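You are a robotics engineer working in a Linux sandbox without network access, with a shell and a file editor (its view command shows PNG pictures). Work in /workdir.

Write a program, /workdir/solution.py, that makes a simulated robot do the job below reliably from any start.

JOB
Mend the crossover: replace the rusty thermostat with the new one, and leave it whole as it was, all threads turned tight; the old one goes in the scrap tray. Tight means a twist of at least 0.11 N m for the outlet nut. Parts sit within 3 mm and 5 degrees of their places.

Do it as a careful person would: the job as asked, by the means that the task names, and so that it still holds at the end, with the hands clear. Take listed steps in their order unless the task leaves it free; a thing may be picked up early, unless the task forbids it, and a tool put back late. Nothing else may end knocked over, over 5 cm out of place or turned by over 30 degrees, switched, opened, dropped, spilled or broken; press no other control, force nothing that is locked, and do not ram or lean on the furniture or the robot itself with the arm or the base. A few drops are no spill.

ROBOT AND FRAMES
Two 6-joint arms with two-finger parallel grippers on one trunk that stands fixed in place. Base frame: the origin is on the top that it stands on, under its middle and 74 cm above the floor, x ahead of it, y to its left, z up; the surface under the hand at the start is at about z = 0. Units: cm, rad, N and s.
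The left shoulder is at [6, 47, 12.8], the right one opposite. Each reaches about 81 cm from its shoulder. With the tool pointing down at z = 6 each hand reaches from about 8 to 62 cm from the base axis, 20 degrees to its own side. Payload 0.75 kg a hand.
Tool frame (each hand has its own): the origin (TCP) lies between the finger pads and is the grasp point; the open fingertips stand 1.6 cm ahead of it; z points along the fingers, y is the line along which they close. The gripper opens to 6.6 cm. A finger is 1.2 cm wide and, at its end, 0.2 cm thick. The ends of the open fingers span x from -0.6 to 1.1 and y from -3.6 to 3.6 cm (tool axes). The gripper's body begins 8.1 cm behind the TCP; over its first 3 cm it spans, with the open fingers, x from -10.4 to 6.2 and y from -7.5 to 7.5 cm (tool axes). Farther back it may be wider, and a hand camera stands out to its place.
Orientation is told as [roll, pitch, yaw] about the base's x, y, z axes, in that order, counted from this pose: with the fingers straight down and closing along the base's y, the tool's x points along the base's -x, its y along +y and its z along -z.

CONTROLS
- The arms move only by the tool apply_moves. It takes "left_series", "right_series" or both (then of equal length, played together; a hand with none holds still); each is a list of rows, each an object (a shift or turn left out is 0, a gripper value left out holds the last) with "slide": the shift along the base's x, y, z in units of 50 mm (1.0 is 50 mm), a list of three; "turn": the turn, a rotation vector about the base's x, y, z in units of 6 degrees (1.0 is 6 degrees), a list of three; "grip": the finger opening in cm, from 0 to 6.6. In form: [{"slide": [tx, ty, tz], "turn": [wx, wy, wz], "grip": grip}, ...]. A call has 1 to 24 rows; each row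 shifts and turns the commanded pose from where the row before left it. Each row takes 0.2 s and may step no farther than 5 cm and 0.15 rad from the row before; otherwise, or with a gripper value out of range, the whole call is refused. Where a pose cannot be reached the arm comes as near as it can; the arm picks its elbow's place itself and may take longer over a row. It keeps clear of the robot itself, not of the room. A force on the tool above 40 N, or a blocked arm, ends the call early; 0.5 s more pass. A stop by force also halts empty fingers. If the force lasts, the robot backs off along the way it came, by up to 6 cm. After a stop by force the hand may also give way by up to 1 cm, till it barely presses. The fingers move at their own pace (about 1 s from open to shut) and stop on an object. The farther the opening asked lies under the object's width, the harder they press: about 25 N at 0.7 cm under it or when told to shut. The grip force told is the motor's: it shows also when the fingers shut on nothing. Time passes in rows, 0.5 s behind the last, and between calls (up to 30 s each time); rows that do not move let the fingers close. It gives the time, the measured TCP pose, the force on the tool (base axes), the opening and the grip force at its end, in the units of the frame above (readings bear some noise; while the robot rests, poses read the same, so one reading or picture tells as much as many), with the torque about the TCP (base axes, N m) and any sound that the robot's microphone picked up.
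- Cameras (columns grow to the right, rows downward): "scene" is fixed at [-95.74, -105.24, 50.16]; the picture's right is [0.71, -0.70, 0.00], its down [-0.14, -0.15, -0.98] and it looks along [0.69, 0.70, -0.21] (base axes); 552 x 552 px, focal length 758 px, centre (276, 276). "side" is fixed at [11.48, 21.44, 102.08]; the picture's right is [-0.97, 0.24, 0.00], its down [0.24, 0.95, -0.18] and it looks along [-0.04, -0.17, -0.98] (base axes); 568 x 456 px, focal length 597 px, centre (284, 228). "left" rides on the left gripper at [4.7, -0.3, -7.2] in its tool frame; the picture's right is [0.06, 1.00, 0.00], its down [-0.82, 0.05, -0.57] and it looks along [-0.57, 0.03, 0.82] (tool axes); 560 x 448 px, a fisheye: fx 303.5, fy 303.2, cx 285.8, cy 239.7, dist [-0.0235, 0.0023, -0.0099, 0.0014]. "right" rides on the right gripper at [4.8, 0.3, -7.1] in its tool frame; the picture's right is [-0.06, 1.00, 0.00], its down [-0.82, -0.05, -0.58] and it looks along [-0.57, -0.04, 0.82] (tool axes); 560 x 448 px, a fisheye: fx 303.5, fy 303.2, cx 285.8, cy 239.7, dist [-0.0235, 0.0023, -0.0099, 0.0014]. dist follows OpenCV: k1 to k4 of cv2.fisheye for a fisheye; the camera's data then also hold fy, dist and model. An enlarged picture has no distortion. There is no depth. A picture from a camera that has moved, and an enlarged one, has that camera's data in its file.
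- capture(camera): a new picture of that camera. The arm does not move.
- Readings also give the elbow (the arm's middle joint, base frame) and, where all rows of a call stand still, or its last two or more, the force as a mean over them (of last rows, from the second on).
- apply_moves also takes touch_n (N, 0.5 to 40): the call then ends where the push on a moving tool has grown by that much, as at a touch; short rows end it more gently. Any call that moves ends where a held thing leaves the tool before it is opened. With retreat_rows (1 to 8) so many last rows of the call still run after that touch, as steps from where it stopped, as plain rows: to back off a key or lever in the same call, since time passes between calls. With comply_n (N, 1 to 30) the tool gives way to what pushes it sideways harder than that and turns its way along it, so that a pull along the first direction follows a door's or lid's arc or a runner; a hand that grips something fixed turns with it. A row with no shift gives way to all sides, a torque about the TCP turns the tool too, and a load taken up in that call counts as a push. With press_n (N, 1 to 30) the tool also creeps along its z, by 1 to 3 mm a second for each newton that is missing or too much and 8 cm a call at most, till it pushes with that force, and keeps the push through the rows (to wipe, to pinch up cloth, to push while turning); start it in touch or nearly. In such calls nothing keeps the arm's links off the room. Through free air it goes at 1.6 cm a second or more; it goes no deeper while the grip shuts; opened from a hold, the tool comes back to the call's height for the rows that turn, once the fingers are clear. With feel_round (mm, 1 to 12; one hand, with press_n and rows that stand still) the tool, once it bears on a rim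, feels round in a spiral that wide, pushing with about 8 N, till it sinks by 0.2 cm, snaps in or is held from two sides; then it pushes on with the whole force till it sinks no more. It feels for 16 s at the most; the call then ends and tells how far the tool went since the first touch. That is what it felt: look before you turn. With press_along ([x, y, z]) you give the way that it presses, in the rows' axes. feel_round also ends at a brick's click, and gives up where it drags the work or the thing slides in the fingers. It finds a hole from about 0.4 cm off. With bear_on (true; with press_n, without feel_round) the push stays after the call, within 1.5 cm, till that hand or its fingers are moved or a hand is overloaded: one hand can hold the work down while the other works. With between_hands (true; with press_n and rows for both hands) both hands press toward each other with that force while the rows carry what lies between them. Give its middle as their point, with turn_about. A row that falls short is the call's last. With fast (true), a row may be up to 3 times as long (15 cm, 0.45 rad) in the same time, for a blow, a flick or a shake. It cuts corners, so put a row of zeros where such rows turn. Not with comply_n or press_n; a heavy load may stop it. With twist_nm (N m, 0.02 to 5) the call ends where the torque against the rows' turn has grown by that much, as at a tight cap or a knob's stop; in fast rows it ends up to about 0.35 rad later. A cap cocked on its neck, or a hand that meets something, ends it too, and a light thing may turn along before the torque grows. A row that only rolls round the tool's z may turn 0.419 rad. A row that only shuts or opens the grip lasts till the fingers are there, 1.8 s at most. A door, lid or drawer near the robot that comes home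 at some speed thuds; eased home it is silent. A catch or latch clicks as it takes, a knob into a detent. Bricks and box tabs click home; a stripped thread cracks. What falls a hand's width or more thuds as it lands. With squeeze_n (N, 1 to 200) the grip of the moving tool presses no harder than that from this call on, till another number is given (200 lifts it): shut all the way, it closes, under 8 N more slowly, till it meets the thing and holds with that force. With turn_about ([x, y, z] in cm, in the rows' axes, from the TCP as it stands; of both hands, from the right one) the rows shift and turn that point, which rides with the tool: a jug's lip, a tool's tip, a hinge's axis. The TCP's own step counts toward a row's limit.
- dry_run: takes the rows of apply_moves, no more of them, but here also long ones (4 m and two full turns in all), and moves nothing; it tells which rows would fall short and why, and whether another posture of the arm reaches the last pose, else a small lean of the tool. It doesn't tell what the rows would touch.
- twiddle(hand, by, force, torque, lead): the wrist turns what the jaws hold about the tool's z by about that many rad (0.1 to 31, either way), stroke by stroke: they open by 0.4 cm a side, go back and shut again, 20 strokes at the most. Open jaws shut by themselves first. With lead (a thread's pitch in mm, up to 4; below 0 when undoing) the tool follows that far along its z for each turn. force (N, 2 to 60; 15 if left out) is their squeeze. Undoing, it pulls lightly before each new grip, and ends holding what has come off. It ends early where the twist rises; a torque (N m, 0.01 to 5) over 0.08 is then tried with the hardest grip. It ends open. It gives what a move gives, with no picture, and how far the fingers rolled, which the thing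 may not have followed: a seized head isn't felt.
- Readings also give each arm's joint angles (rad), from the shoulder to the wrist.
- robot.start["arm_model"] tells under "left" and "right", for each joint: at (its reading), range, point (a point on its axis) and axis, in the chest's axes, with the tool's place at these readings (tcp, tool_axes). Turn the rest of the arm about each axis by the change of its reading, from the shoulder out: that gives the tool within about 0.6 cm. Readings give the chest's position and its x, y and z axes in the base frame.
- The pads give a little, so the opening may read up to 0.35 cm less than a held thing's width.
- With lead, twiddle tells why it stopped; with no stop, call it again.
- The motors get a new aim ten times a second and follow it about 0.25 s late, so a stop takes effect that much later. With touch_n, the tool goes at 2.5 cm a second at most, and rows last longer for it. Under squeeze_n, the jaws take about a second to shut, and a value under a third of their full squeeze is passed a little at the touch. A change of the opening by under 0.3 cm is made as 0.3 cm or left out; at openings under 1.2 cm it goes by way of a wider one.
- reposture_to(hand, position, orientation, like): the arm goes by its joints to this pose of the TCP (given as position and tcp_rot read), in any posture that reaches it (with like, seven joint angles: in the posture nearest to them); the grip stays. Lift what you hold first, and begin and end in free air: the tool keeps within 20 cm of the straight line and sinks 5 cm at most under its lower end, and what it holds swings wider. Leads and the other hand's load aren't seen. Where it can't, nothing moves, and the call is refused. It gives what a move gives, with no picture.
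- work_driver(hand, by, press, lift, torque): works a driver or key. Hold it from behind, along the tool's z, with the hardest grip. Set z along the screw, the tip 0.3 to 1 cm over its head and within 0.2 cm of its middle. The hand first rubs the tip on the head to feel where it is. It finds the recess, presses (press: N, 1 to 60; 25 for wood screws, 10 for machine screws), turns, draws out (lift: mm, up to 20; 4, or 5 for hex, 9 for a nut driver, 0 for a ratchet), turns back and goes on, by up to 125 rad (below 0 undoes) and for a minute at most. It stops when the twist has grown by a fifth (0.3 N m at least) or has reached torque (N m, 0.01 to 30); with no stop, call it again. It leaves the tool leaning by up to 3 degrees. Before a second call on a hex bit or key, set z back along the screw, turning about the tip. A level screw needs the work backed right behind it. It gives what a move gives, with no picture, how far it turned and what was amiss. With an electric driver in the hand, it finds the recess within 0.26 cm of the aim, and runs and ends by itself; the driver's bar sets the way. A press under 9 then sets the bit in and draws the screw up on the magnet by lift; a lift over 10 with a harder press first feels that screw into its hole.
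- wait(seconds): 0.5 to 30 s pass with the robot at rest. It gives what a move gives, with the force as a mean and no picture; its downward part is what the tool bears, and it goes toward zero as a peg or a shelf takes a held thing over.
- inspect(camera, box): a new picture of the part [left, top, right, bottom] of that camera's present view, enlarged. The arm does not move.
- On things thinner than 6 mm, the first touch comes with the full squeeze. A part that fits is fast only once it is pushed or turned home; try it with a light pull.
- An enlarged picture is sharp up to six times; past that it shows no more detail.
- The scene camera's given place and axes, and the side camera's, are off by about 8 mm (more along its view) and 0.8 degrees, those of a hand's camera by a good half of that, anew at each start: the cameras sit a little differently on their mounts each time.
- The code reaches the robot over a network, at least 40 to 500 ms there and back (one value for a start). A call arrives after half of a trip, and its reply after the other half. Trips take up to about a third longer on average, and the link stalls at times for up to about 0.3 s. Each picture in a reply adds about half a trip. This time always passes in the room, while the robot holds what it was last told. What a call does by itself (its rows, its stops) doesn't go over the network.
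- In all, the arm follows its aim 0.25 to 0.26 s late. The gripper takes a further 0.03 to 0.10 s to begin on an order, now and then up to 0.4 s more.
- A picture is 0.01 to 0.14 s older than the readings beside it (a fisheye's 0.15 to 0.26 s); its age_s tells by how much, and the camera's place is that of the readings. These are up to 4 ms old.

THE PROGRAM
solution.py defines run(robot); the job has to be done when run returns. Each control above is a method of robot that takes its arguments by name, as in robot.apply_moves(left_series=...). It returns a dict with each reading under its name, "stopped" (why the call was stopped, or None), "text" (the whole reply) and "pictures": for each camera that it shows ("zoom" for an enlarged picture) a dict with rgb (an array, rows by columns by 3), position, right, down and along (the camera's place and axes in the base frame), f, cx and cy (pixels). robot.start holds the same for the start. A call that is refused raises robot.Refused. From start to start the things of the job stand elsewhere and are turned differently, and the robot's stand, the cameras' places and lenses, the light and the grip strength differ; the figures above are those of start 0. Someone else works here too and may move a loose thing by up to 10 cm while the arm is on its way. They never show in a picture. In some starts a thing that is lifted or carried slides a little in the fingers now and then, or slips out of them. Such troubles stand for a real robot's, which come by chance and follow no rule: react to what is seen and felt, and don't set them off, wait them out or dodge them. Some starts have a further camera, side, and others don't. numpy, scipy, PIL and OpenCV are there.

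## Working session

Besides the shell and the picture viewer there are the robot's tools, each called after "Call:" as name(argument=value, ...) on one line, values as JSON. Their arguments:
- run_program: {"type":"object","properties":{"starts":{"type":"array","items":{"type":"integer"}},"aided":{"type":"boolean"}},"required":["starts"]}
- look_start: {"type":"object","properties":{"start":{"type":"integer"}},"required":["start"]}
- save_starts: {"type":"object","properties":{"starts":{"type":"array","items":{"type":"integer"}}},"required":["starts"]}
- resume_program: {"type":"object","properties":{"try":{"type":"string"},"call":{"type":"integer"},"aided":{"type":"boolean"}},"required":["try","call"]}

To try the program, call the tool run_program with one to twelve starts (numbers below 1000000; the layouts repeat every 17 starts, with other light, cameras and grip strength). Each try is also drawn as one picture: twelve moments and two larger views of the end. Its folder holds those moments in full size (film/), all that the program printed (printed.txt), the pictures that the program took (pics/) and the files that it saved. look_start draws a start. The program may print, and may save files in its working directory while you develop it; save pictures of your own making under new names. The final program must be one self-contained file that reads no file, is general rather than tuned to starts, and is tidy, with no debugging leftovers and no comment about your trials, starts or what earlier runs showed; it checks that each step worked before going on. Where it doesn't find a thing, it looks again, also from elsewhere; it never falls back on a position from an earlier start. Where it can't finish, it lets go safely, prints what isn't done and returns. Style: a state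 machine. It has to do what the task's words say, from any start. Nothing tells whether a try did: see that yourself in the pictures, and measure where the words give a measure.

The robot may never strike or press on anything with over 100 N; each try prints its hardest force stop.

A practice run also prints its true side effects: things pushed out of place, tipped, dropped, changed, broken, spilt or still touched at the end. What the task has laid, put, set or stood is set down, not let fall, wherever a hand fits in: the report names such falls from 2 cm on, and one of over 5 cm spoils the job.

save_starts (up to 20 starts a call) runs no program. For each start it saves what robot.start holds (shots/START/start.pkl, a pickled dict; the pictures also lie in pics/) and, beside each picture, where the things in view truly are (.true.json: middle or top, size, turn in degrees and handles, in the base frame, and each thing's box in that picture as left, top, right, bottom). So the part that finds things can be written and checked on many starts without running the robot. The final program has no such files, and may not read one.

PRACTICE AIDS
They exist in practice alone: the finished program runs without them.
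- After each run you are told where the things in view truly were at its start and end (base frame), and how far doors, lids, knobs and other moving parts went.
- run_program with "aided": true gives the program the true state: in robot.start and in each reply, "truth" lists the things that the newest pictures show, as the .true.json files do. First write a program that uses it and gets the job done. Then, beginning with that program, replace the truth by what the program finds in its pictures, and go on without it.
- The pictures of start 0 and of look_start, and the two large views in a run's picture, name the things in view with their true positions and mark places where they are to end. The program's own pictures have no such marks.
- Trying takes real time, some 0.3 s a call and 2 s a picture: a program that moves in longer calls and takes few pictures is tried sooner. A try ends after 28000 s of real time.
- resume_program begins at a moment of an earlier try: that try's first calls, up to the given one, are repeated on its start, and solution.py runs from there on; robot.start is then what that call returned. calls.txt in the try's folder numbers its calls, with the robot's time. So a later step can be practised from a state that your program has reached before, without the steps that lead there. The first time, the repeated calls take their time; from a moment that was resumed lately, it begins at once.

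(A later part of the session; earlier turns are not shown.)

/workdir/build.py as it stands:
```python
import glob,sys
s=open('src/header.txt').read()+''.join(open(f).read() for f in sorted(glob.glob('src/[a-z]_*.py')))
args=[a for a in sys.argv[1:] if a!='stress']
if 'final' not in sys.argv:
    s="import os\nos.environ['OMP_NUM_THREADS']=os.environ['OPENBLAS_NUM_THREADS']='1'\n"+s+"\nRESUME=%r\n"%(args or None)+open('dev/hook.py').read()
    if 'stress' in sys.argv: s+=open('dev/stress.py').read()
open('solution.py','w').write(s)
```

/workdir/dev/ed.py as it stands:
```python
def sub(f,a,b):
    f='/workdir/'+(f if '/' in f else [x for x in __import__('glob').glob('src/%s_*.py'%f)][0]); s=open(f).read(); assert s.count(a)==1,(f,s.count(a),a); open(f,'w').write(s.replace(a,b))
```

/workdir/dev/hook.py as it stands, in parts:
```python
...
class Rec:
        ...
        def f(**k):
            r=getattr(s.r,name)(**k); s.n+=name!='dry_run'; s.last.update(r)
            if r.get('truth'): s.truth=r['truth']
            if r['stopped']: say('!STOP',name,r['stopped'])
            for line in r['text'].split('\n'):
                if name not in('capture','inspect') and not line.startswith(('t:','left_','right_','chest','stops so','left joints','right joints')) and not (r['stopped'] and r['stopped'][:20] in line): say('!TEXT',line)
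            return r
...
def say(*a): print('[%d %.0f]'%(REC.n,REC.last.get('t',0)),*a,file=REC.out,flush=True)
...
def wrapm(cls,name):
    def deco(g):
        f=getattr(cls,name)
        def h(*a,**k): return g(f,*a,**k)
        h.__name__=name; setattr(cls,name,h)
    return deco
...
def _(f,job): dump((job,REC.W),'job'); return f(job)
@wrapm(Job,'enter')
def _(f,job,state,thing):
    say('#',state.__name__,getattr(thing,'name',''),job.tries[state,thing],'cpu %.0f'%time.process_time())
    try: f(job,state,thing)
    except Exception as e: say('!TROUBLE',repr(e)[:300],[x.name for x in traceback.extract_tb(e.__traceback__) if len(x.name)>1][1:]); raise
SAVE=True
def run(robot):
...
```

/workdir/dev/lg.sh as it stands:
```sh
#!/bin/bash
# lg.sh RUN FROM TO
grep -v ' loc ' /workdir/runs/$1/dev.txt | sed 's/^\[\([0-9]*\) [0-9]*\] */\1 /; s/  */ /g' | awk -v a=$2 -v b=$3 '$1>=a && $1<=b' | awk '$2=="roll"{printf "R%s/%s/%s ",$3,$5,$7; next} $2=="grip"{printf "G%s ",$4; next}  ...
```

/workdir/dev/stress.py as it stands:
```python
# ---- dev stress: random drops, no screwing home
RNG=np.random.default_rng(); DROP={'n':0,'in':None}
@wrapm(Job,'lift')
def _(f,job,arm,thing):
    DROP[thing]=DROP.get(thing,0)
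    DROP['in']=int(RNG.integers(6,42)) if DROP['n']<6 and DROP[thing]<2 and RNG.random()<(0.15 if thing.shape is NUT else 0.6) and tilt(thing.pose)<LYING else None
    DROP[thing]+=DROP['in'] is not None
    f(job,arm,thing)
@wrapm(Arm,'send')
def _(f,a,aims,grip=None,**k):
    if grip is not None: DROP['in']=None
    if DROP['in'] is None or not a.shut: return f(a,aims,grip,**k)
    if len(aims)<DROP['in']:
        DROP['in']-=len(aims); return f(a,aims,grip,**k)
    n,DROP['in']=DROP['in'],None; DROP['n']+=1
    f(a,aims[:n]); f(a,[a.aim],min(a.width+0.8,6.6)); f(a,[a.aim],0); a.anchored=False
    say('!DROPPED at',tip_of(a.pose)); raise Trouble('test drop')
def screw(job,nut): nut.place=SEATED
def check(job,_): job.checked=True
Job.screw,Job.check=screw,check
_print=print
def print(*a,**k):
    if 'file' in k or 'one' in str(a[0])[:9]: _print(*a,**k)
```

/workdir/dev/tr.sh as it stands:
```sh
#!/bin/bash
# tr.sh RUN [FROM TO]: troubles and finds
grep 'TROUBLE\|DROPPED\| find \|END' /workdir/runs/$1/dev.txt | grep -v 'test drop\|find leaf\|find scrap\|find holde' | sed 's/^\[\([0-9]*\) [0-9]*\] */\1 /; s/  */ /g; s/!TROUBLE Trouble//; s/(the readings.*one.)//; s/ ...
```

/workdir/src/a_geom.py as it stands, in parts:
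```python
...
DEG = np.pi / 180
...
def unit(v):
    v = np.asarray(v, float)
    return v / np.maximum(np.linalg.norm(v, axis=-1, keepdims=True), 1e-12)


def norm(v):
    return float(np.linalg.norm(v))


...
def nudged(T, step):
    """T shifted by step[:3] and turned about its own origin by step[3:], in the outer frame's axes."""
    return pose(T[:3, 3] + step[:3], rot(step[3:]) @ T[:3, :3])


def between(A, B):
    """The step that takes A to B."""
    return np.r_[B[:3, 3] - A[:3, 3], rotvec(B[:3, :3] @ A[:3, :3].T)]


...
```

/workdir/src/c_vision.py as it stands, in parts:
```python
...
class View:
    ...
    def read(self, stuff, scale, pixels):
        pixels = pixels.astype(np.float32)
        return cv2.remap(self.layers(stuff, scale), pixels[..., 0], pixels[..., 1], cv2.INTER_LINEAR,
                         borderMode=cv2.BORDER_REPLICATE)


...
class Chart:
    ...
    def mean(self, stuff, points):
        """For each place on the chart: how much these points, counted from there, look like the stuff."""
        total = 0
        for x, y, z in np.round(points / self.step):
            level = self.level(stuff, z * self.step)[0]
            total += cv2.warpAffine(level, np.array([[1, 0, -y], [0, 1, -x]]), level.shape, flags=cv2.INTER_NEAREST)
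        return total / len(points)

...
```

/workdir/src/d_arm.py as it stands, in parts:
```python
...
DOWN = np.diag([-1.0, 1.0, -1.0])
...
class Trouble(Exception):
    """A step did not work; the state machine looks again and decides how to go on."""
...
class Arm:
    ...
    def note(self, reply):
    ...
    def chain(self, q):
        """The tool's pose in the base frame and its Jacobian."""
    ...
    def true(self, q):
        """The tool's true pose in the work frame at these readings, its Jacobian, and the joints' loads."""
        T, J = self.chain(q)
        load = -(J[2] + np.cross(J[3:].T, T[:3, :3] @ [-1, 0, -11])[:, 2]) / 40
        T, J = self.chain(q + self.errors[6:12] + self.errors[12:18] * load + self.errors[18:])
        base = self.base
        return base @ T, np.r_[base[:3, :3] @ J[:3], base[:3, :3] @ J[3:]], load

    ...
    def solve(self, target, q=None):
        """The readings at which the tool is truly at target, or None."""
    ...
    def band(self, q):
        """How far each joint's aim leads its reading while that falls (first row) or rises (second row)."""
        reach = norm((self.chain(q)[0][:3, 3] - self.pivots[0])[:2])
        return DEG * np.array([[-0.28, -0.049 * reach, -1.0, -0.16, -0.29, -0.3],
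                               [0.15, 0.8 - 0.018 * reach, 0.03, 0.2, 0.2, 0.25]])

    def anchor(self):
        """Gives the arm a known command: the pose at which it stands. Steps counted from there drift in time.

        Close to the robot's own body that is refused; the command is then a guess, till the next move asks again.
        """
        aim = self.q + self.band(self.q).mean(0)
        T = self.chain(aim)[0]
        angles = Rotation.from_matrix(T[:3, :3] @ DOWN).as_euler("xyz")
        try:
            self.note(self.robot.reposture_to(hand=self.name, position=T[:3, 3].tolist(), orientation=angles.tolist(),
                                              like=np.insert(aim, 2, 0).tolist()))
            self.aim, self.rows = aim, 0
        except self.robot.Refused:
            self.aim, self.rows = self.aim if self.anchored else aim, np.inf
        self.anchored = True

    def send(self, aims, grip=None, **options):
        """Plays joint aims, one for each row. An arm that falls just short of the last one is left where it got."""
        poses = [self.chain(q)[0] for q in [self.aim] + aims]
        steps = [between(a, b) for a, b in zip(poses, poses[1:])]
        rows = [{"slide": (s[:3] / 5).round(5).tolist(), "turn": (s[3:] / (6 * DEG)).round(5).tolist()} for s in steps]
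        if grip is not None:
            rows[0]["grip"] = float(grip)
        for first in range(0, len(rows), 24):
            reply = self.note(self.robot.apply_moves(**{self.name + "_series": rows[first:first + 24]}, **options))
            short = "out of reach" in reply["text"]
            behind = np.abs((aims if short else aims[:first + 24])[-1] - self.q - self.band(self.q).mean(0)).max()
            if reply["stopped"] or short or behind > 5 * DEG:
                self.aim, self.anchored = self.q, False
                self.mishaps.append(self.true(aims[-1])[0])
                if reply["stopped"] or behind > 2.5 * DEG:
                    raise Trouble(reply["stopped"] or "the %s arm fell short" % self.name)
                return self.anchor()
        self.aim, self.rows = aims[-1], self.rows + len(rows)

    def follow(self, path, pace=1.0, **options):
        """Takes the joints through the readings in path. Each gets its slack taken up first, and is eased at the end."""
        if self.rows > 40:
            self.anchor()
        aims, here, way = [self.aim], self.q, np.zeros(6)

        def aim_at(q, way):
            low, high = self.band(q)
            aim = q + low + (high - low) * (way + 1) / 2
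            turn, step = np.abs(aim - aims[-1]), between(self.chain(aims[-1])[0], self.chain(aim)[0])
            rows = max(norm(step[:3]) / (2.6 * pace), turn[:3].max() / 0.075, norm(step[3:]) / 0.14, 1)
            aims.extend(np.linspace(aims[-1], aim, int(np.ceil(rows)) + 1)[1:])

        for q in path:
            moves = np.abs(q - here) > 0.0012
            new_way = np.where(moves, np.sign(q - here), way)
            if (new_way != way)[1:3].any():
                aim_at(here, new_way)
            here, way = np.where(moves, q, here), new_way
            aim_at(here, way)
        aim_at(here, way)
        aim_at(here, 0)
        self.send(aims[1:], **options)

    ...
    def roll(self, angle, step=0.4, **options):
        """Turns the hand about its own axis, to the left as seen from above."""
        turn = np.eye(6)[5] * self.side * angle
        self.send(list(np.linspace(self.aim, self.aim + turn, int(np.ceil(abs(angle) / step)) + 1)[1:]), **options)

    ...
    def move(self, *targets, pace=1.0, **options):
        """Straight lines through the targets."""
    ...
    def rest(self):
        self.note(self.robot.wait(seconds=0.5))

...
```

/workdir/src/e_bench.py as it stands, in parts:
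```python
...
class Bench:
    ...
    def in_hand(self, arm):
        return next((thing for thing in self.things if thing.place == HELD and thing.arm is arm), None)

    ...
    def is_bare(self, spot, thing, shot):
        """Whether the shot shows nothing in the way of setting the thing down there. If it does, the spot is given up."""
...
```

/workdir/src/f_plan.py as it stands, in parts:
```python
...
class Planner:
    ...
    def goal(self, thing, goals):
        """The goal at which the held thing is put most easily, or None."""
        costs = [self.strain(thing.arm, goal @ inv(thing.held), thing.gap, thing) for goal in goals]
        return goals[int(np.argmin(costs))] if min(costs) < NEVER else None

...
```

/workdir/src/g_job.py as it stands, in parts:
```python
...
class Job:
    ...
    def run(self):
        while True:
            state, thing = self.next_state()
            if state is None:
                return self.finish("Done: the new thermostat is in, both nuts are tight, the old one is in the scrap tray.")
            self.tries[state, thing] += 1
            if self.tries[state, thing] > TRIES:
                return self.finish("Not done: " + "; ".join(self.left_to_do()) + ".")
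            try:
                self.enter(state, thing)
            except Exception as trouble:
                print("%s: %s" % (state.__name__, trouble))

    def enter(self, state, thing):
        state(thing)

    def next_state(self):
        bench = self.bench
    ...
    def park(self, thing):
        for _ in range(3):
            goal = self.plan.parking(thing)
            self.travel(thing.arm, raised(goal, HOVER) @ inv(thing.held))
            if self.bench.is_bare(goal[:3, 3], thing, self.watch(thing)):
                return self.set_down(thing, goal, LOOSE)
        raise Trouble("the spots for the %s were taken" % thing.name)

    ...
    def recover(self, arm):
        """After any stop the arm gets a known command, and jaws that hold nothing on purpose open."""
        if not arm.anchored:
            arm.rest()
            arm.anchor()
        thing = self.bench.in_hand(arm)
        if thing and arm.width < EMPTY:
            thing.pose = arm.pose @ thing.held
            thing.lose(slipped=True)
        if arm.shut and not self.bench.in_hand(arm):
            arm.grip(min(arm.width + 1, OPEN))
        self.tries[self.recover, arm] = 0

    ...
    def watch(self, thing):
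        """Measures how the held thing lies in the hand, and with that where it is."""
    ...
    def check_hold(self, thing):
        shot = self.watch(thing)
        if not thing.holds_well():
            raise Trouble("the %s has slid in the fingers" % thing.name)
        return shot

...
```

```bash
cd /workdir && bash dev/lg.sh 044_start164 281 332 330 | head -40; grep -n "^3[01][0-9]\b" runs/044_start164/calls.txt | cut -c1-100 | tail -14
```

```text
290 # take rusty thermostat 1 cpu 1
295 ! UNSEEN rusty askew [-0.15 -0.04 4.71] y-2 t[ 0.8 -0.5] m0.71 l0.54 | T (-0.8 -11.1 -1.3) y-62 t129
295 !TROUBLE Trouble('the rusty thermostat is not where it was') ['take', 'close_in', 'confirm']
295 # search rusty thermostat 1 cpu 3
305 find rusty True [ 0.13 -12.98 3.46] y-61 t128 14s | T (-0.8 -11.1 -1.3) y-62 t129
305 # take rusty thermostat 2 cpu 18
310 see rusty loose [ 0.21 -12.87 3.7 ] y-60 t131 m0.95 l0.96 | T (-0.8 -11.1 -1.3) y-62 t129
312 !TEXT right hand out of reach, approached as far as the arm can: row 3 (row 3: the arm would meet the robot's body; short by 0.7 cm and 0.017 rad)
312 !TROUBLE Trouble('the right arm fell short') ['take', 'close_in', 'move', 'follow', 'send']
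312 # recover right 1 cpu 21
314 # take rusty thermostat 3 cpu 21
316 see rusty loose [ 0.13 -12.91 3.63] y-62 t128 m0.89 l1.05 | T (-0.8 -11.1 -1.3) y-62 t129
317 !TEXT right hand out of reach, approached as far as the arm can: row 6 (row 6: the arm would meet the robot's body; short by 1.1 cm and 0.017 rad)
318 see rusty loose [ 0.19 -12.93 3.56] y-62 t126 m0.93 l0.96 | T (-0.8 -11.1 -1.3) y-62 t129
319 !TEXT right hand out of reach, approached as far as the arm can: row 1 (row 1: the arm would meet the robot's body; short by 0.3 cm and 0.0 rad)
319 !TROUBLE Trouble('the right arm fell short') ['take', 'settle', 'move', 'follow', 'send']
319 # recover right 1 cpu 24
320 # take rusty thermostat 4 cpu 24
321 !TEXT right hand out of reach, approached as far as the arm can: row 1 (row 1: the arm would meet the robot's body; short by 1.2 cm and 0.017 rad)
321 !TROUBLE Trouble('the right arm fell short') ['take', 'close_in', 'travel', 'follow', 'send']
321 # recover right 1 cpu 26
322 # take rusty thermostat 5 cpu 26
323 !TEXT right hand out of reach, approached as far as the arm can: row 1 (row 1: the arm would meet the robot's body; short by 1.2 cm and 0.017 rad)
323 !TROUBLE Trouble('the right arm fell short') ['take', 'close_in', 'travel', 'go_home', 'follow', 'send']
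323 # recover right 1 cpu 29
324 # take rusty thermostat 6 cpu 29
325 !TEXT right hand out of reach, approached as far as the arm can: row 1 (row 1: the arm would meet the robot's body; short by 1.1 cm and 0.017 rad)
325 !TROUBLE Trouble('the right arm fell short') ['take', 'close_in', 'travel', 'go_home', 'follow', 'send']
325 # recover right 1 cpu 31
326 # take rusty thermostat 7 cpu 31
327 !TEXT right hand out of reach, approached as far as the arm can: row 1 (row 1: the arm would meet the robot's body; short by 1.1 cm and 0.017 rad)
327 !TROUBLE Trouble('the right arm fell short') ['take', 'close_in', 'travel', 'go_home', 'follow', 'send']
327 # recover right 1 cpu 33
328 # take rusty thermostat 8 cpu 33
329 !TEXT right hand out of reach, approached as far as the arm can: row 1 (row 1: the arm would meet the robot's body; short by 1.1 cm and 0.017 rad)
329 !TROUBLE Trouble('the right arm fell short') ['take', 'close_in', 'travel', 'go_home', 'follow', 'send']
329 # recover right 1 cpu 36
330 # take rusty thermostat 9 cpu 36
331 !TEXT right hand out of reach, approached as far as the arm can: row 1 (row 1: the arm would meet the robot's body; short by 1.2 cm and 0.017 rad)
331 !TROUBLE Trouble('the right arm fell short') ['take', 'close_in', 'travel', 'go_home', 'follow', 'send']
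306:306 723.1 s apply_moves
307:307 724.1 s reposture_to
308:308 729.7 s apply_moves
309:309 735.5 s apply_moves
310:310 736.0 s capture
311:311 737.5 s reposture_to
312:312 738.9 s apply_moves
313:313 740.1 s wait
314:314 741.2 s reposture_to
315:315 748.2 s apply_moves
316:316 748.8 s capture
317:317 751.2 s apply_moves
318:318 752.1 s capture
319:319 753.8 s apply_moves
```

```bash
cd /workdir && cat > /tmp/e.py <<'E'
exec(open('dev/ed.py').read())
s=open('src/d_arm.py').read()
a=s.index('    def anchor(self):'); b=s.index('    def follow(self')
s=s[:a]+'''    def anchor(self):
        """Gives the arm a known command: the pose at which it stands. Steps counted from there drift in time.

        Close to the robot's own body that is refused; an arm that was stopped there has to back out first.
        """
        aim = self.q + self.band(self.q).mean(0)
        T = self.chain(aim)[0]
        angles = Rotation.from_matrix(T[:3, :3] @ DOWN).as_euler("xyz")
        try:
            self.note(self.robot.reposture_to(hand=self.name, position=T[:3, 3].tolist(), orientation=angles.tolist(),
                                              like=np.insert(aim, 2, 0).tolist()))
            self.aim, self.anchored, self.rows = aim, True, 0
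        except self.robot.Refused:
            if not self.anchored:
                out = unit(Z - T[:3, 2] + unit(T[:3, 3] * [1, 1, 0]) / 2)
                self.note(self.robot.apply_moves(**{self.name + "_series": [{"slide": (0.6 * out).tolist()}]}))

    def send(self, aims, grip=None, **options):
        """Plays joint aims, one for each row."""
        poses = [self.chain(q)[0] for q in [self.aim] + aims]
        steps = [between(a, b) for a, b in zip(poses, poses[1:])]
        rows = [{"slide": (s[:3] / 5).round(5).tolist(), "turn": (s[3:] / (6 * DEG)).round(5).tolist()} for s in steps]
        if grip is not None:
            rows[0]["grip"] = float(grip)
        for first in range(0, len(rows), 24):
            reply = self.note(self.robot.apply_moves(**{self.name + "_series": rows[first:first + 24]}, **options))
            behind = np.abs(aims[:first + 24][-1] - self.q - self.band(self.q).mean(0)).max()
            if reply["stopped"] or "out of reach" in reply["text"] or behind > 5 * DEG:
                self.aim, self.anchored = self.q, False
                self.mishaps.append(self.true(aims[-1])[0])
                raise Trouble(reply["stopped"] or "the %s arm fell short" % self.name)
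        self.aim, self.rows = aims[-1], self.rows + len(rows)

'''+s[b:]
open('src/d_arm.py','w').write(s)
sub('g','''            arm.rest()
            arm.anchor()
        thing = self.bench.in_hand(arm)''','''            arm.rest()
            arm.anchor()
        thing = self.bench.in_hand(arm)''')
sub('d','''[{"slide": (0.6 * out).tolist()}]}))
''','''[{"slide": (0.6 * out).tolist()}]}))
                raise Trouble("the %s hand was too close to the robot's body" % self.name)
''')
E
python3 /tmp/e.py; python3 build.py 044_start164 305
```

```text
(no output)
```

Call:
resume_program(try="044_start164", call=305, aided=true)

```text
start 164: the program ran to its end; ended at 2958 s after 760 calls; force stops 2, the hardest at 66 N; side effects: none; picture: runs/045_start164/film.png
truly, at the start (base frame, cm): new thermostat middle [26.4, -23.5, 2.1], turned 15.0 degrees; water outlet middle [18.5, -2.1, 11.1], turned -84.0 degrees; outlet nut middle [17.3, 3.4, 8.6], turned -84.0 degrees; outlet nut middle [18.4, -7.8, 8.6], turned -84.0 degrees; scrap top [11.6, 26.3, 0.1], turned -84.0 degrees; thermostat leaflet middle [40.6, 3.5, 13.0], turned -78.0 degrees; thermostat holder middle [16.0, -29.5, 1.3], turned -84.0 degrees; scrap tray middle [11.6, 26.3, 1.4], turned -84.0 degrees
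truly, at the end (base frame, cm): new thermostat middle [17.9, -2.2, 6.3], turned 95.0 degrees; outlet seal middle [17.9, -2.2, 7.1], turned 38.0 degrees; water outlet middle [18.5, -2.1, 11.1], turned -84.0 degrees; outlet nut middle [15.4, 6.3, 1.7], turned 20.0 degrees; outlet nut middle [18.4, -7.8, 8.6], turned 141.0 degrees; rusty thermostat middle [11.8, 26.2, 2.5], turned -84.0 degrees; scrap top [11.6, 26.3, 0.1], turned -84.0 degrees; thermostat holder middle [16.0, -29.5, 1.3], turned -84.0 degrees; scrap tray middle [11.6, 26.3, 1.4], turned -84.0 degrees; thermostat leaflet middle [40.6, 3.5, 13.0], turned -78.0 degrees
take: the right arm fell short
take: the right arm fell short
recover: the right hand was too close to the robot's body
park: the spots for the rusty thermostat were taken
park: the spots for the rusty thermostat were taken
park: the spots for the rusty thermostat were taken
park: the spots for the rusty thermostat were taken
park: the rusty thermostat is not where it was
park: the rusty thermostat is not where it was
park: the rusty thermostat is not where it was
scrap: the rusty thermostat is not where it was
take: the jaws did not close on the seal ring
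take: the water outlet is not where it was
take: the outlet nut is not where it was
take: the outlet nut is not where it was
take: stopped in row 5 (left hand): the force on the tool passed its limit at 66 N (the readings are from after the stop); the commanded pose is now the measured one
take: the outlet nut is not where it was
take: the outlet nut is not where it was
take: the jaws did not close on the outlet nut
take: stopped in row 7 (left hand): the force on the tool passed its limit at 49 N (the readings are from after the stop); the commanded pose is now the measured one
take: no hand can get at the outlet nut
take: no hand can get at the outlet nut
take: the outlet nut is not where it was
take: the outlet nut is not where it was
search: the outlet nut was not found
search: the outlet nut was not found
take: the outlet nut is not where it was
take: the outlet nut is not where it was
search: the outlet nut was not found
search: the outlet nut was not found
take: the left arm fell short
take: the outlet nut is not where it was
Not done: the outlet nut is still on the bench.
```

```bash
cd /workdir && bash dev/tr.sh 045_start164 | cut -c1-150; grep -n "STOP" runs/045_start164/dev.txt | cut -c1-60
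```

```text
312 (the right arm fell short) [take, close_in, move, follow, send]
329 (the right arm fell short) [take, lift, move, follow, send]
331 ("the right hand was too close to the robots body") [recover, anchor]
342 (the spots for the rusty thermostat were taken) [park]
354 (the spots for the rusty thermostat were taken) [park]
364 (the spots for the rusty thermostat were taken) [park]
378 (the spots for the rusty thermostat were taken) [park]
397 find rusty True [20.93 35.28 3.67] y7 t134 7s | T (21.2 33.4 -1.5) y-173 t134
397 (the rusty thermostat is not where it was) [park, set_down, let_go, confirm]
425 find rusty True [28.77 35.32 1. ] y97 t59 7s | T (28.9 37.1 -1.4) y93 t59
425 (the rusty thermostat is not where it was) [park, set_down, let_go, confirm]
534 find rusty True [-17.03 -13.5 0.77] y138 t59 7s | T (-19.1 -13.8 -2.2) y139 t59
534 (the rusty thermostat is not where it was) [park, set_down, let_go, confirm]
589 (the rusty thermostat is not where it was) [scrap, set_down, let_go, confirm]
597 find rusty True [-28.98 -3.39 0.45] y1 t[ 0.3 -0. ] 12s | T (-28.9 -3.0 0.4) y0 t0
635 (the jaws did not close on the seal ring) [take]
644 find seal True [-12.76 -10.57 0.36] y82 t[-3.3 12.5] 3s 
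679 find water False [([ 8., -13., 1.]), ([ 8., -13., 1.])] 0s | T (16.6 -16.3 -0.0) y-31 t0
679 (the water outlet is not where it was) [take, close_in, confirm]
685 find water True [ 16.38 -16.82 0.13] y-30 t[0.2 0.6] 12s | T (16.6 -16.3 -0.0) y-31 t0
881 find outle True [-8.64 -2.51 1.74] y178 t103 5s | T (-8.4 -1.9 0.8) y150 t102
881 (the outlet nut is not where it was) [take, close_in, confirm]
883 find outle True [-8.63 -2.51 1.59] y-44 t103 5s | T (-8.4 -1.9 0.8) y150 t102
883 (the outlet nut is not where it was) [take, close_in, confirm]
888 (stopped in row 5 (left hand):  66 N  [take, settle, move, follow, send]
899 find outle True [-8.68 -2.85 0.7 ] y-172 t104 7s | T (-8.4 -1.9 0.8) y150 t102
899 (the outlet nut is not where it was) [take, close_in, confirm]
907 find outle True [-8.22 -1.44 1.5 ] y-179 t76 4s | T (-8.4 -1.9 0.8) y150 t102
907 (the outlet nut is not where it was) [take, close_in, confirm]
931 (the jaws did not close on the outlet nut) [take]
941 find outle True [-8.92 -1.75 0.65] y33 t110 7s | T (-8.7 -1.5 0.8) y104 t102
945 (stopped in row 7 (left hand):  49 N  [take, close_in, move, follow, send]
947 (no hand can get at the outlet nut) [take, grasp, best]
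953 find outle True [-9.14 -1.69 1.21] y-107 t95 7s | T (-8.7 -1.5 0.8) y104 t102
953 (no hand can get at the outlet nut) [take, grasp, best]
959 find outle True [-8.85 -1.72 0.93] y-66 t112 6s | T (-8.7 -1.5 0.8) y104 t102
963 find outle True [-9.12 -1.78 2. ] y-102 t102 7s | T (-8.7 -1.5 0.8) y104 t102
963 (the outlet nut is not where it was) [take, close_in, confirm]
970 find outle False [([-9., -2., 2.]), ([-9., -2., 2.])] 4s | T (-8.7 -1.5 0.8) y104 t102
970 (the outlet nut is not where it was) [take, close_in, confirm]
978 find outle False [([-9., -2., 2.])] 6s | T (-8.7 -1.5 0.8) y104 t102
978 (the outlet nut was not found) [search]
983 find outle False [([-6., -0., 8.])] 6s | T (-8.7 -1.5 0.8) y104 t102
983 (the outlet nut was not found) [search]
990 find outle True [-8.3 -1.51 1.82] y-168 t81 9s | T (-8.7 -1.5 0.8) y104 t102
993 find outle True [-8.18 -1.29 1.35] y125 t75 8s | T (-8.7 -1.5 0.8) y104 t102
993 (the outlet nut is not where it was) [take, close_in, confirm]
998 find outle False [([-8., -1., 1.]), ([-8., -1., 1.])] 3s | T (-8.7 -1.5 0.8) y104 t102
998 (the outlet nut is not where it was) [take, close_in, confirm]
1006 find outle False [([-8., -1., 1.])] 6s | T (-8.7 -1.5 0.8) y104 t102
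1006 (the outlet nut was not found) [search]
1019 find outle False [([-6., -0., 8.])] 7s | T (-8.7 -1.5 0.8) y104 t102
1019 (the outlet nut was not found) [search]
1026 find outle True [-9.22 -2.06 2.06] y-178 t100 6s | T (-8.7 -1.5 0.8) y104 t102
1043 (the left arm fell short) [take, settle, align, shift, send]
1052 find outle False [([-9., -2., 2.]), ([-9., -2., 2.])] 3s | T (-8.7 -1.5 0.8) y104 t102
1052 (the outlet nut is not where it was) [take, close_in, confirm]
1060 find outle True [-8.89 -1.78 0.89] y47 t107 6s | T (-8.7 -1.5 0.8) y104 t102
1063 # END cpu 641
453:[888 2357] !STOP apply_moves stopped in row 5 (left hand
489:[945 2532] !STOP apply_moves stopped in row 7 (left hand
```

```bash
cd /workdir && grep -n "rusty\|DROPPED" runs/042_start165/dev.txt | sed 's/  */ /g' | cut -c1-150 | head -60
```

```text
130:[233 538] !DROPPED at [-13.53 -10.68 4.89]
137:[243 561] # take rusty thermostat 1 cpu 54
139:[249 580] see rusty seated [-0.04 0.08 4.2 ] y-1 t[ 0.7 -1.1] m0.66 l1.09 | T (0.0 0.0 4.2) y0 t0
141:[251 584] see rusty seated [-0.04 0.11 4.2 ] y-1 t[ 0.7 -1.6] m0.57 l0.98 | T (0.0 0.0 4.2) y0 t0
145:[256 593] see rusty held [0. 0.01 7.71] y-3 t[ 0.7 -0.1] m0.71 l0.94 H[0.43 0.02 3.42] | T (0.0 0.0 7.7) y-1 t1
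146:[256 593] # scrap rusty thermostat 1 cpu 56
148:[259 602] !DROPPED at [-25.29 -2.22 16.55]
151:[262 606] # search rusty thermostat 1 cpu 57
154:[270 629] find rusty True [-26.01 -2.09 0.22] y0 t[ 0.7 -0.2] 13s | T (-25.6 -2.0 0.4) y1 t0
155:[270 629] # take rusty thermostat 2 cpu 71
157:[276 656] see rusty loose [-25.66 -2.11 0.38] y-1 t[-0. -0.1] m0.77 l0.92 | T (-25.6 -2.0 0.4) y1 t0
159:[278 660] see rusty loose [-25.67 -2.1 0.4 ] y-1 t[-0.1 -0.2] m0.75 l0.76 | T (-25.6 -2.0 0.4) y1 t0
163:[283 668] see rusty held [-25.61 -2.03 2.83] y-1 t[ 0. -0.4] m0.80 l0.95 H[0.36 0.03 3.52] | T (-25.5 -2.0 2.9) y0 t0
164:[283 668] # scrap rusty thermostat 2 cpu 74
165:[286 673] !DROPPED at [-25.09 -1.95 8.61]
168:[289 677] # search rusty thermostat 1 cpu 74
171:[296 696] find rusty True [-25.46 -1.95 0.37] y-2 t[ 0.2 -0.5] 13s | T (-25.4 -2.0 0.4) y0 t0
172:[296 696] # take rusty thermostat 3 cpu 88
174:[301 719] see rusty loose [-25.48 -1.97 0.4 ] y-2 t[ 0.3 -0.5] m0.75 l0.94 | T (-25.4 -2.0 0.4) y0 t0
176:[303 722] see rusty loose [-25.48 -2.03 0.4 ] y-1 t[0. 0.4] m0.76 l0.78 | T (-25.4 -2.0 0.4) y0 t0
180:[309 732] see rusty held [-25.43 -1.88 2.7 ] y-2 t[0.5 0.1] m0.79 l0.91 H[0.25 0.01 3.41] | T (-25.3 -1.8 2.8) y0 t1
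181:[309 732] # scrap rusty thermostat 3 cpu 90
183:[312 738] see rusty held [-28.66 -3.21 11.77] y1 t[-0.3 -0. ] m0.83 l1.01 H[0.23 0.01 3.42] | T (-28.7 -3.1 11.9) y2 t0
186:[314 742] see rusty held [-28.96 -3.35 4.94] y2 t[0.1 0.2] m0.84 l0.98 H[0.24 0. 3.42] | T (-28.9 -3.2 5.0) y0 t0
190:[322 756] see rusty scrapped [-28.96 -3.43 0.35] y-3 t[ 0.3 -0.5] m0.80 l0.63 | T (-28.8 -3.3 0.4) y-1 t0
201:[338 793] !DROPPED at [-0.1 -0.1 14.4]
223:[372 876] !DROPPED at [-0.38 0.08 8.74]
307:[490 1155] !DROPPED at [ 6.65 -11.2 16.31]
```

```bash
cd /workdir && cat > /tmp/e.py <<'E'
exec(open('dev/ed.py').read())
import re
s=open('src/d_arm.py').read()
keep=['def send(self, aims, grip=None, **options):','rows[first:first + 24]}, **options))']
for i,k in enumerate(keep): assert k in s; s=s.replace(k,'@@%d'%i)
s=s.replace(', **options','')
for i,k in enumerate(keep): s=s.replace('@@%d'%i,k)
open('src/d_arm.py','w').write(s)
sub('d','def roll(self, angle, step=0.4):','def roll(self, angle):')
sub('d','abs(angle) / step','abs(angle) / 0.4')
sub('d','''    def move(self, *targets, pace=1.0):
        """Straight lines through the targets."""
        path, q, here = [], self.q, self.pose
        for target in targets:
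            step = between(here, target)
            count = int(np.ceil(max(norm(step[:3]) / (2.3 * pace), norm(step[3:]) / 0.125, 1e-6)))
            for k in range(1, count + 1):
                q = self.solve(nudged(here, step * k / count), q)
                if q is None:
                    raise Trouble("a pose is out of the %s arm's reach" % self.name)
                path.append(q)
            here = target
        self.follow(path, pace)
''','''    def move(self, target, pace=1.0):
        """A straight line to the target."""
        path, q, here = [], self.q, self.pose
        step = between(here, target)
        count = int(np.ceil(max(norm(step[:3]) / (2.3 * pace), norm(step[3:]) / 0.125, 1e-6)))
        for k in range(1, count + 1):
            q = self.solve(nudged(here, step * k / count), q)
            if q is None:
                raise Trouble("a pose is out of the %s arm's reach" % self.name)
            path.append(q)
        self.follow(path, pace)
''')
sub('g','''                self.enter(state, thing)
''','''                state(thing)
''')
sub('g','''    def enter(self, state, thing):
        state(thing)

''','')
sub('g','''            if self.bench.is_bare(goal[:3, 3], thing, self.watch(thing)):
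''','''            shot = self.watch(thing)
            if not thing.made_out or self.bench.is_bare(goal[:3, 3], thing, shot):
''')
sub('dev/hook.py','''@wrapm(Job,'enter')
def _(f,job,state,thing):
    say('#',state.__name__,getattr(thing,'name',''),job.tries[state,thing],'cpu %.0f'%time.process_time())
    try: f(job,state,thing)
    except Exception as e: say('!TROUBLE',repr(e)[:300],[x.name for x in traceback.extract_tb(e.__traceback__) if len(x.name)>1][1:]); raise
''','''for _n in 'survey search take park scrap fit restart unscrew screw check recover'.split():
    @wrapm(Job,_n)
    def _(f,job,thing):
        say('#',f.__name__,getattr(thing,'name',''),job.tries[getattr(job,f.__name__),thing],'cpu %.0f'%time.process_time())
        try: f(job,thing)
        except Exception as e: say('!TROUBLE',repr(e)[:300],[x.name for x in traceback.extract_tb(e.__traceback__) if len(x.name)>1]); raise
''')
E
python3 /tmp/e.py; python3 build.py final; awk 'length>120{print FILENAME":"FNR": "length}' src/*.py | wc -l;  awk 'length>120{print FILENAME":"FNR":"$0}' src/*.py | sed 's/^src\///; s/_[a-z]*.py//'
```

```text
51
a:186:    middle = np.average([solid.middle for solid in solids(shape)], 0, [ConvexHull(solid.points).volume for solid in solids(shape)])
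a:190:        if heights[k] < heights[ways @ ways[k] > np.cos(14 * DEG)].min() + 0.02 and max(found @ ways[k]) < np.cos(40 * DEG):
b:44:RING = [Solid(lathe([(2.66, 0), (2.66, 1.0)], n=40), "red"), Rim(circle(2.13, 1.0), "red"), Rim(circle(2.13, 0), "red", -Z)]
b:45:TRAY = [Solid(np.vstack([lathe([(1.2, 0), (1.2, 3.4)], x, y, 16) for x in (-6.3, 6.3) for y in (-5.3, 5.3)]), "red", hollow=True)]
b:51:           Solid(np.vstack([box((-21.1, 21.1), (-4.3, 8.4), [9.3]), box((-21.1, 21.1), [6], [26.5])]), "paper", shown=0),
b:52:           Solid(np.vstack([box((-20.8, 20.8), (-9.3, 9.65), [0]), box((-20.8, 20.8), (-3.5, 8.4), [10])]), "paper", shown=0)]
b:87:    for points in (box((-21, 10.5), (-10.5, 10.5), (0, 1)), box((-20, 0), (-5.5, 5.5), (0, 7)), lathe([(7, 0), (9.5, 12), (9.5, 16)]))]
c:37:                "rust": ramp(r - g, 0.24, 0.34) * ramp((r - g) - (g - b), 0.0, 0.1) * ramp((r - g) - (g - b), 0.48, 0.32),
c:145:            profile = sum(self.view.read(stuff, 1, line + aside * self.tangent[group, None]) for aside in (-1.5, 0, 1.5)) / 3
c:322:            inside = np.prod([self.mean(stuff, apply(T, points)) for stuff, points in probes.items()], 0) ** (1 / len(probes))
c:328:            grounds = {"bench", "wood"} if shape[0].stuff == "metal" else {"bench", "wood", "metal", "black", "red"} - {shape[0].stuff}
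c:329:            ground = np.minimum(sum(self.mean(stuff, around) * (1 if stuff == "bench" else 0.6) for stuff in grounds), 1)
d:111:        return bool(((q > self.limits[:, 0] + [0.05, 0.05, 0.3, 0.05, 0.05, 0.03]) & (q < self.limits[:, 1] - 0.03)).all())
d:171:        """Takes the joints through the readings in path. Each gets its slack taken up first, and is eased at the end."""
d:197:        turn[joints] = np.linalg.lstsq(lever[np.ix_(axes, joints)], (goal - apply(self.pose, point))[axes], rcond=0.05)[0]
d:205:        """Brings a point on the tool to where it would sink right onto goal. The wrist does it, whose steps are the finest."""
d:284:        """The readings on the way straight up from q, till the tips are at that height; failing that, the arm swings up."""
d:339:            fit = max((measure(WHOLE, T, [1.5, 1.5, 1, 0.05, 0.05, 0.08], [shot], seeds=1) for T in guesses), key=Fit.worth)
e:121:        """How far its middle is beside and above its place in the crossover, and by what angles it is tilted and turned."""
e:138:    """Grasps with the middle of the pads at tip: upright, or leaning to gain reach or room. Past usable they are awkward."""
e:146:    return Thing("outlet nut", NUT, 6, seat, by_its_flats, width=1.2, gap=2.4, waist=0.65, handles=[(pose(0.65 * Z), 1.45)],
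e:153:    return Thing("water outlet", OUTLET, 1, seat, by_its_dome, width=4.88, gap=OPEN, waist=2.6, handles=[(SPOUT @ pose(3.4 * Z), 3.3)],
e:161:    return Thing("seal ring", RING, 2, seat, by_its_wall, width=0.48, gap=1.25, waist=0.5, handles=[(pose(0.5 * Z), 5.2)],
e:169:    return Thing(name, shape, 2, seat, by_its_bridge, width=1.2, gap=2.6, waist=2.57, handles=[(pose(2.57 * Z), 5.3), (pose(0.8 * Z), 2.8)],
e:170:                 clear=2.8, mouth=0.3, snug=0.12, topple=6 * DEG, clarity=0.43, place=place, pose=seat if place == SEATED else None)
e:178:        self.old, self.new = make_thermostat("rusty thermostat", RUSTY, SEATED), make_thermostat("new thermostat", SHINY, LOST)
e:210:                    room[near] = np.minimum(room[near], (local[near] @ solid.planes[:, :3].T + solid.planes[:, 3]).max(1))
e:225:            room = np.minimum(room, self.room(self.grid.reshape(-1, 3) + height * Z, *but, most=8.0).reshape(room.shape))
e:229:        """Whether the shot shows nothing in the way of setting the thing down there. If it does, the spot is given up."""
e:232:        covered = (bench < 0.3) & (seen > 0.99) & (np.linalg.norm(chart.grid - spot * [1, 1, 0], axis=2) < thing.radius + 1)
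e:245:        rising = 0.002 if thing.place == SEATED and thing is self.old else slack if thing.place == HELD else min(slack, 0.25)
e:246:        fit = measure(thing.shape, thing.pose, [slack, slack, rising, tipping, tipping, turning], [shot], self.others(thing))
e:269:                return measure(thing.shape, guess, [step, step, 0.5, tipping, tipping, 2 / count], near, self.others(thing), seeds)
e:287:        """Groups of poses that the colours in the shots suggest. Bright metal on the crossover's face has to be tried out."""
e:289:        known = [([solid for solid in solids(shape) if solid.stuff in misleading], T) for shape, T in self.obstacles(thing)]
e:307:        """What the pose at which a thing was found means for the job. What has fallen into the tray isn't yet set down."""
e:309:        if thing is self.old and self.tray.place != LOST and (np.abs(apply(inv(self.tray.pose), middle)) < (7, 6, 4)).all():
f:7:DETOURS = np.array([[1, 0, 0, 0, 0, 0], [0, 0.6, -1, 0, 0.4, 0], [0, 0, 0, 0, 0, 1]])    # the arm swings, stretches, rolls
f:28:        ground = min([0] + [apply(thing.pose, corners(thing.shape))[:, 2].min() for thing in but if thing.place == LOOSE])
f:38:        overhead = np.vstack([apply(raised(T, height), HAND_BODY) for height in np.linspace(HOVER, max(22 - T[2, 3], HOVER), 4)])
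f:42:        failed = sum(norm(miss[:2]) < 2.5 and norm(miss[3:]) < 7 * DEG for miss in (between(T, was) for was in arm.mishaps))
f:84:                cost = awkward[k] + self.strain(arm, goal @ inv(held), max(thing.gap, (arm.width + 1.5) * arm.shut), thing)
f:105:            if lean - spared > 70 * DEG or choices and (rest is hanging or min(cost for cost, _ in choices) < 15 * tilted):
f:125:                    worst = max(worst, self.crowding(hand_at(tip_of(T), first + span * DEG), nut.gap, nut, self.bench.outlet))
f:137:                    cost = self.strain(arm, raised(T, -3), OPEN) + 0.3 * (back + extra) + 20 * bool(self.bench.in_hand(arm))
f:140:        across = [choice for choice in choices if choice[1] is arm and 1.2 < norm(between(T, choice[2])[3:]) < 2.6 and choice[0] < NEVER]
f:153:        columns = [(arm.column(arm.q, height), arm.column(end, height), height) for height in CRUISE_Z + hanging + np.array([0, 3, 7, 16])]
g:30:                return self.finish("Done: the new thermostat is in, both nuts are tight, the old one is in the scrap tray.")
g:55:                if thing is not due or over or not thing.holds_well() or self.plan.goal(thing, self.goals(thing)) is None:
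g:118:            shots = [self.look_from(arm, arm.station(*lookout)) for arm in self.arms for lookout in LOOKOUTS + MORE_LOOKOUTS]
g:414:        nut.pose = pose(nut.seat[:3, 3] + PITCH * np.clip(nut.turns, 0, THREAD_TURNS) * Z) @ spin(heading(nut.pose) + angle)
```

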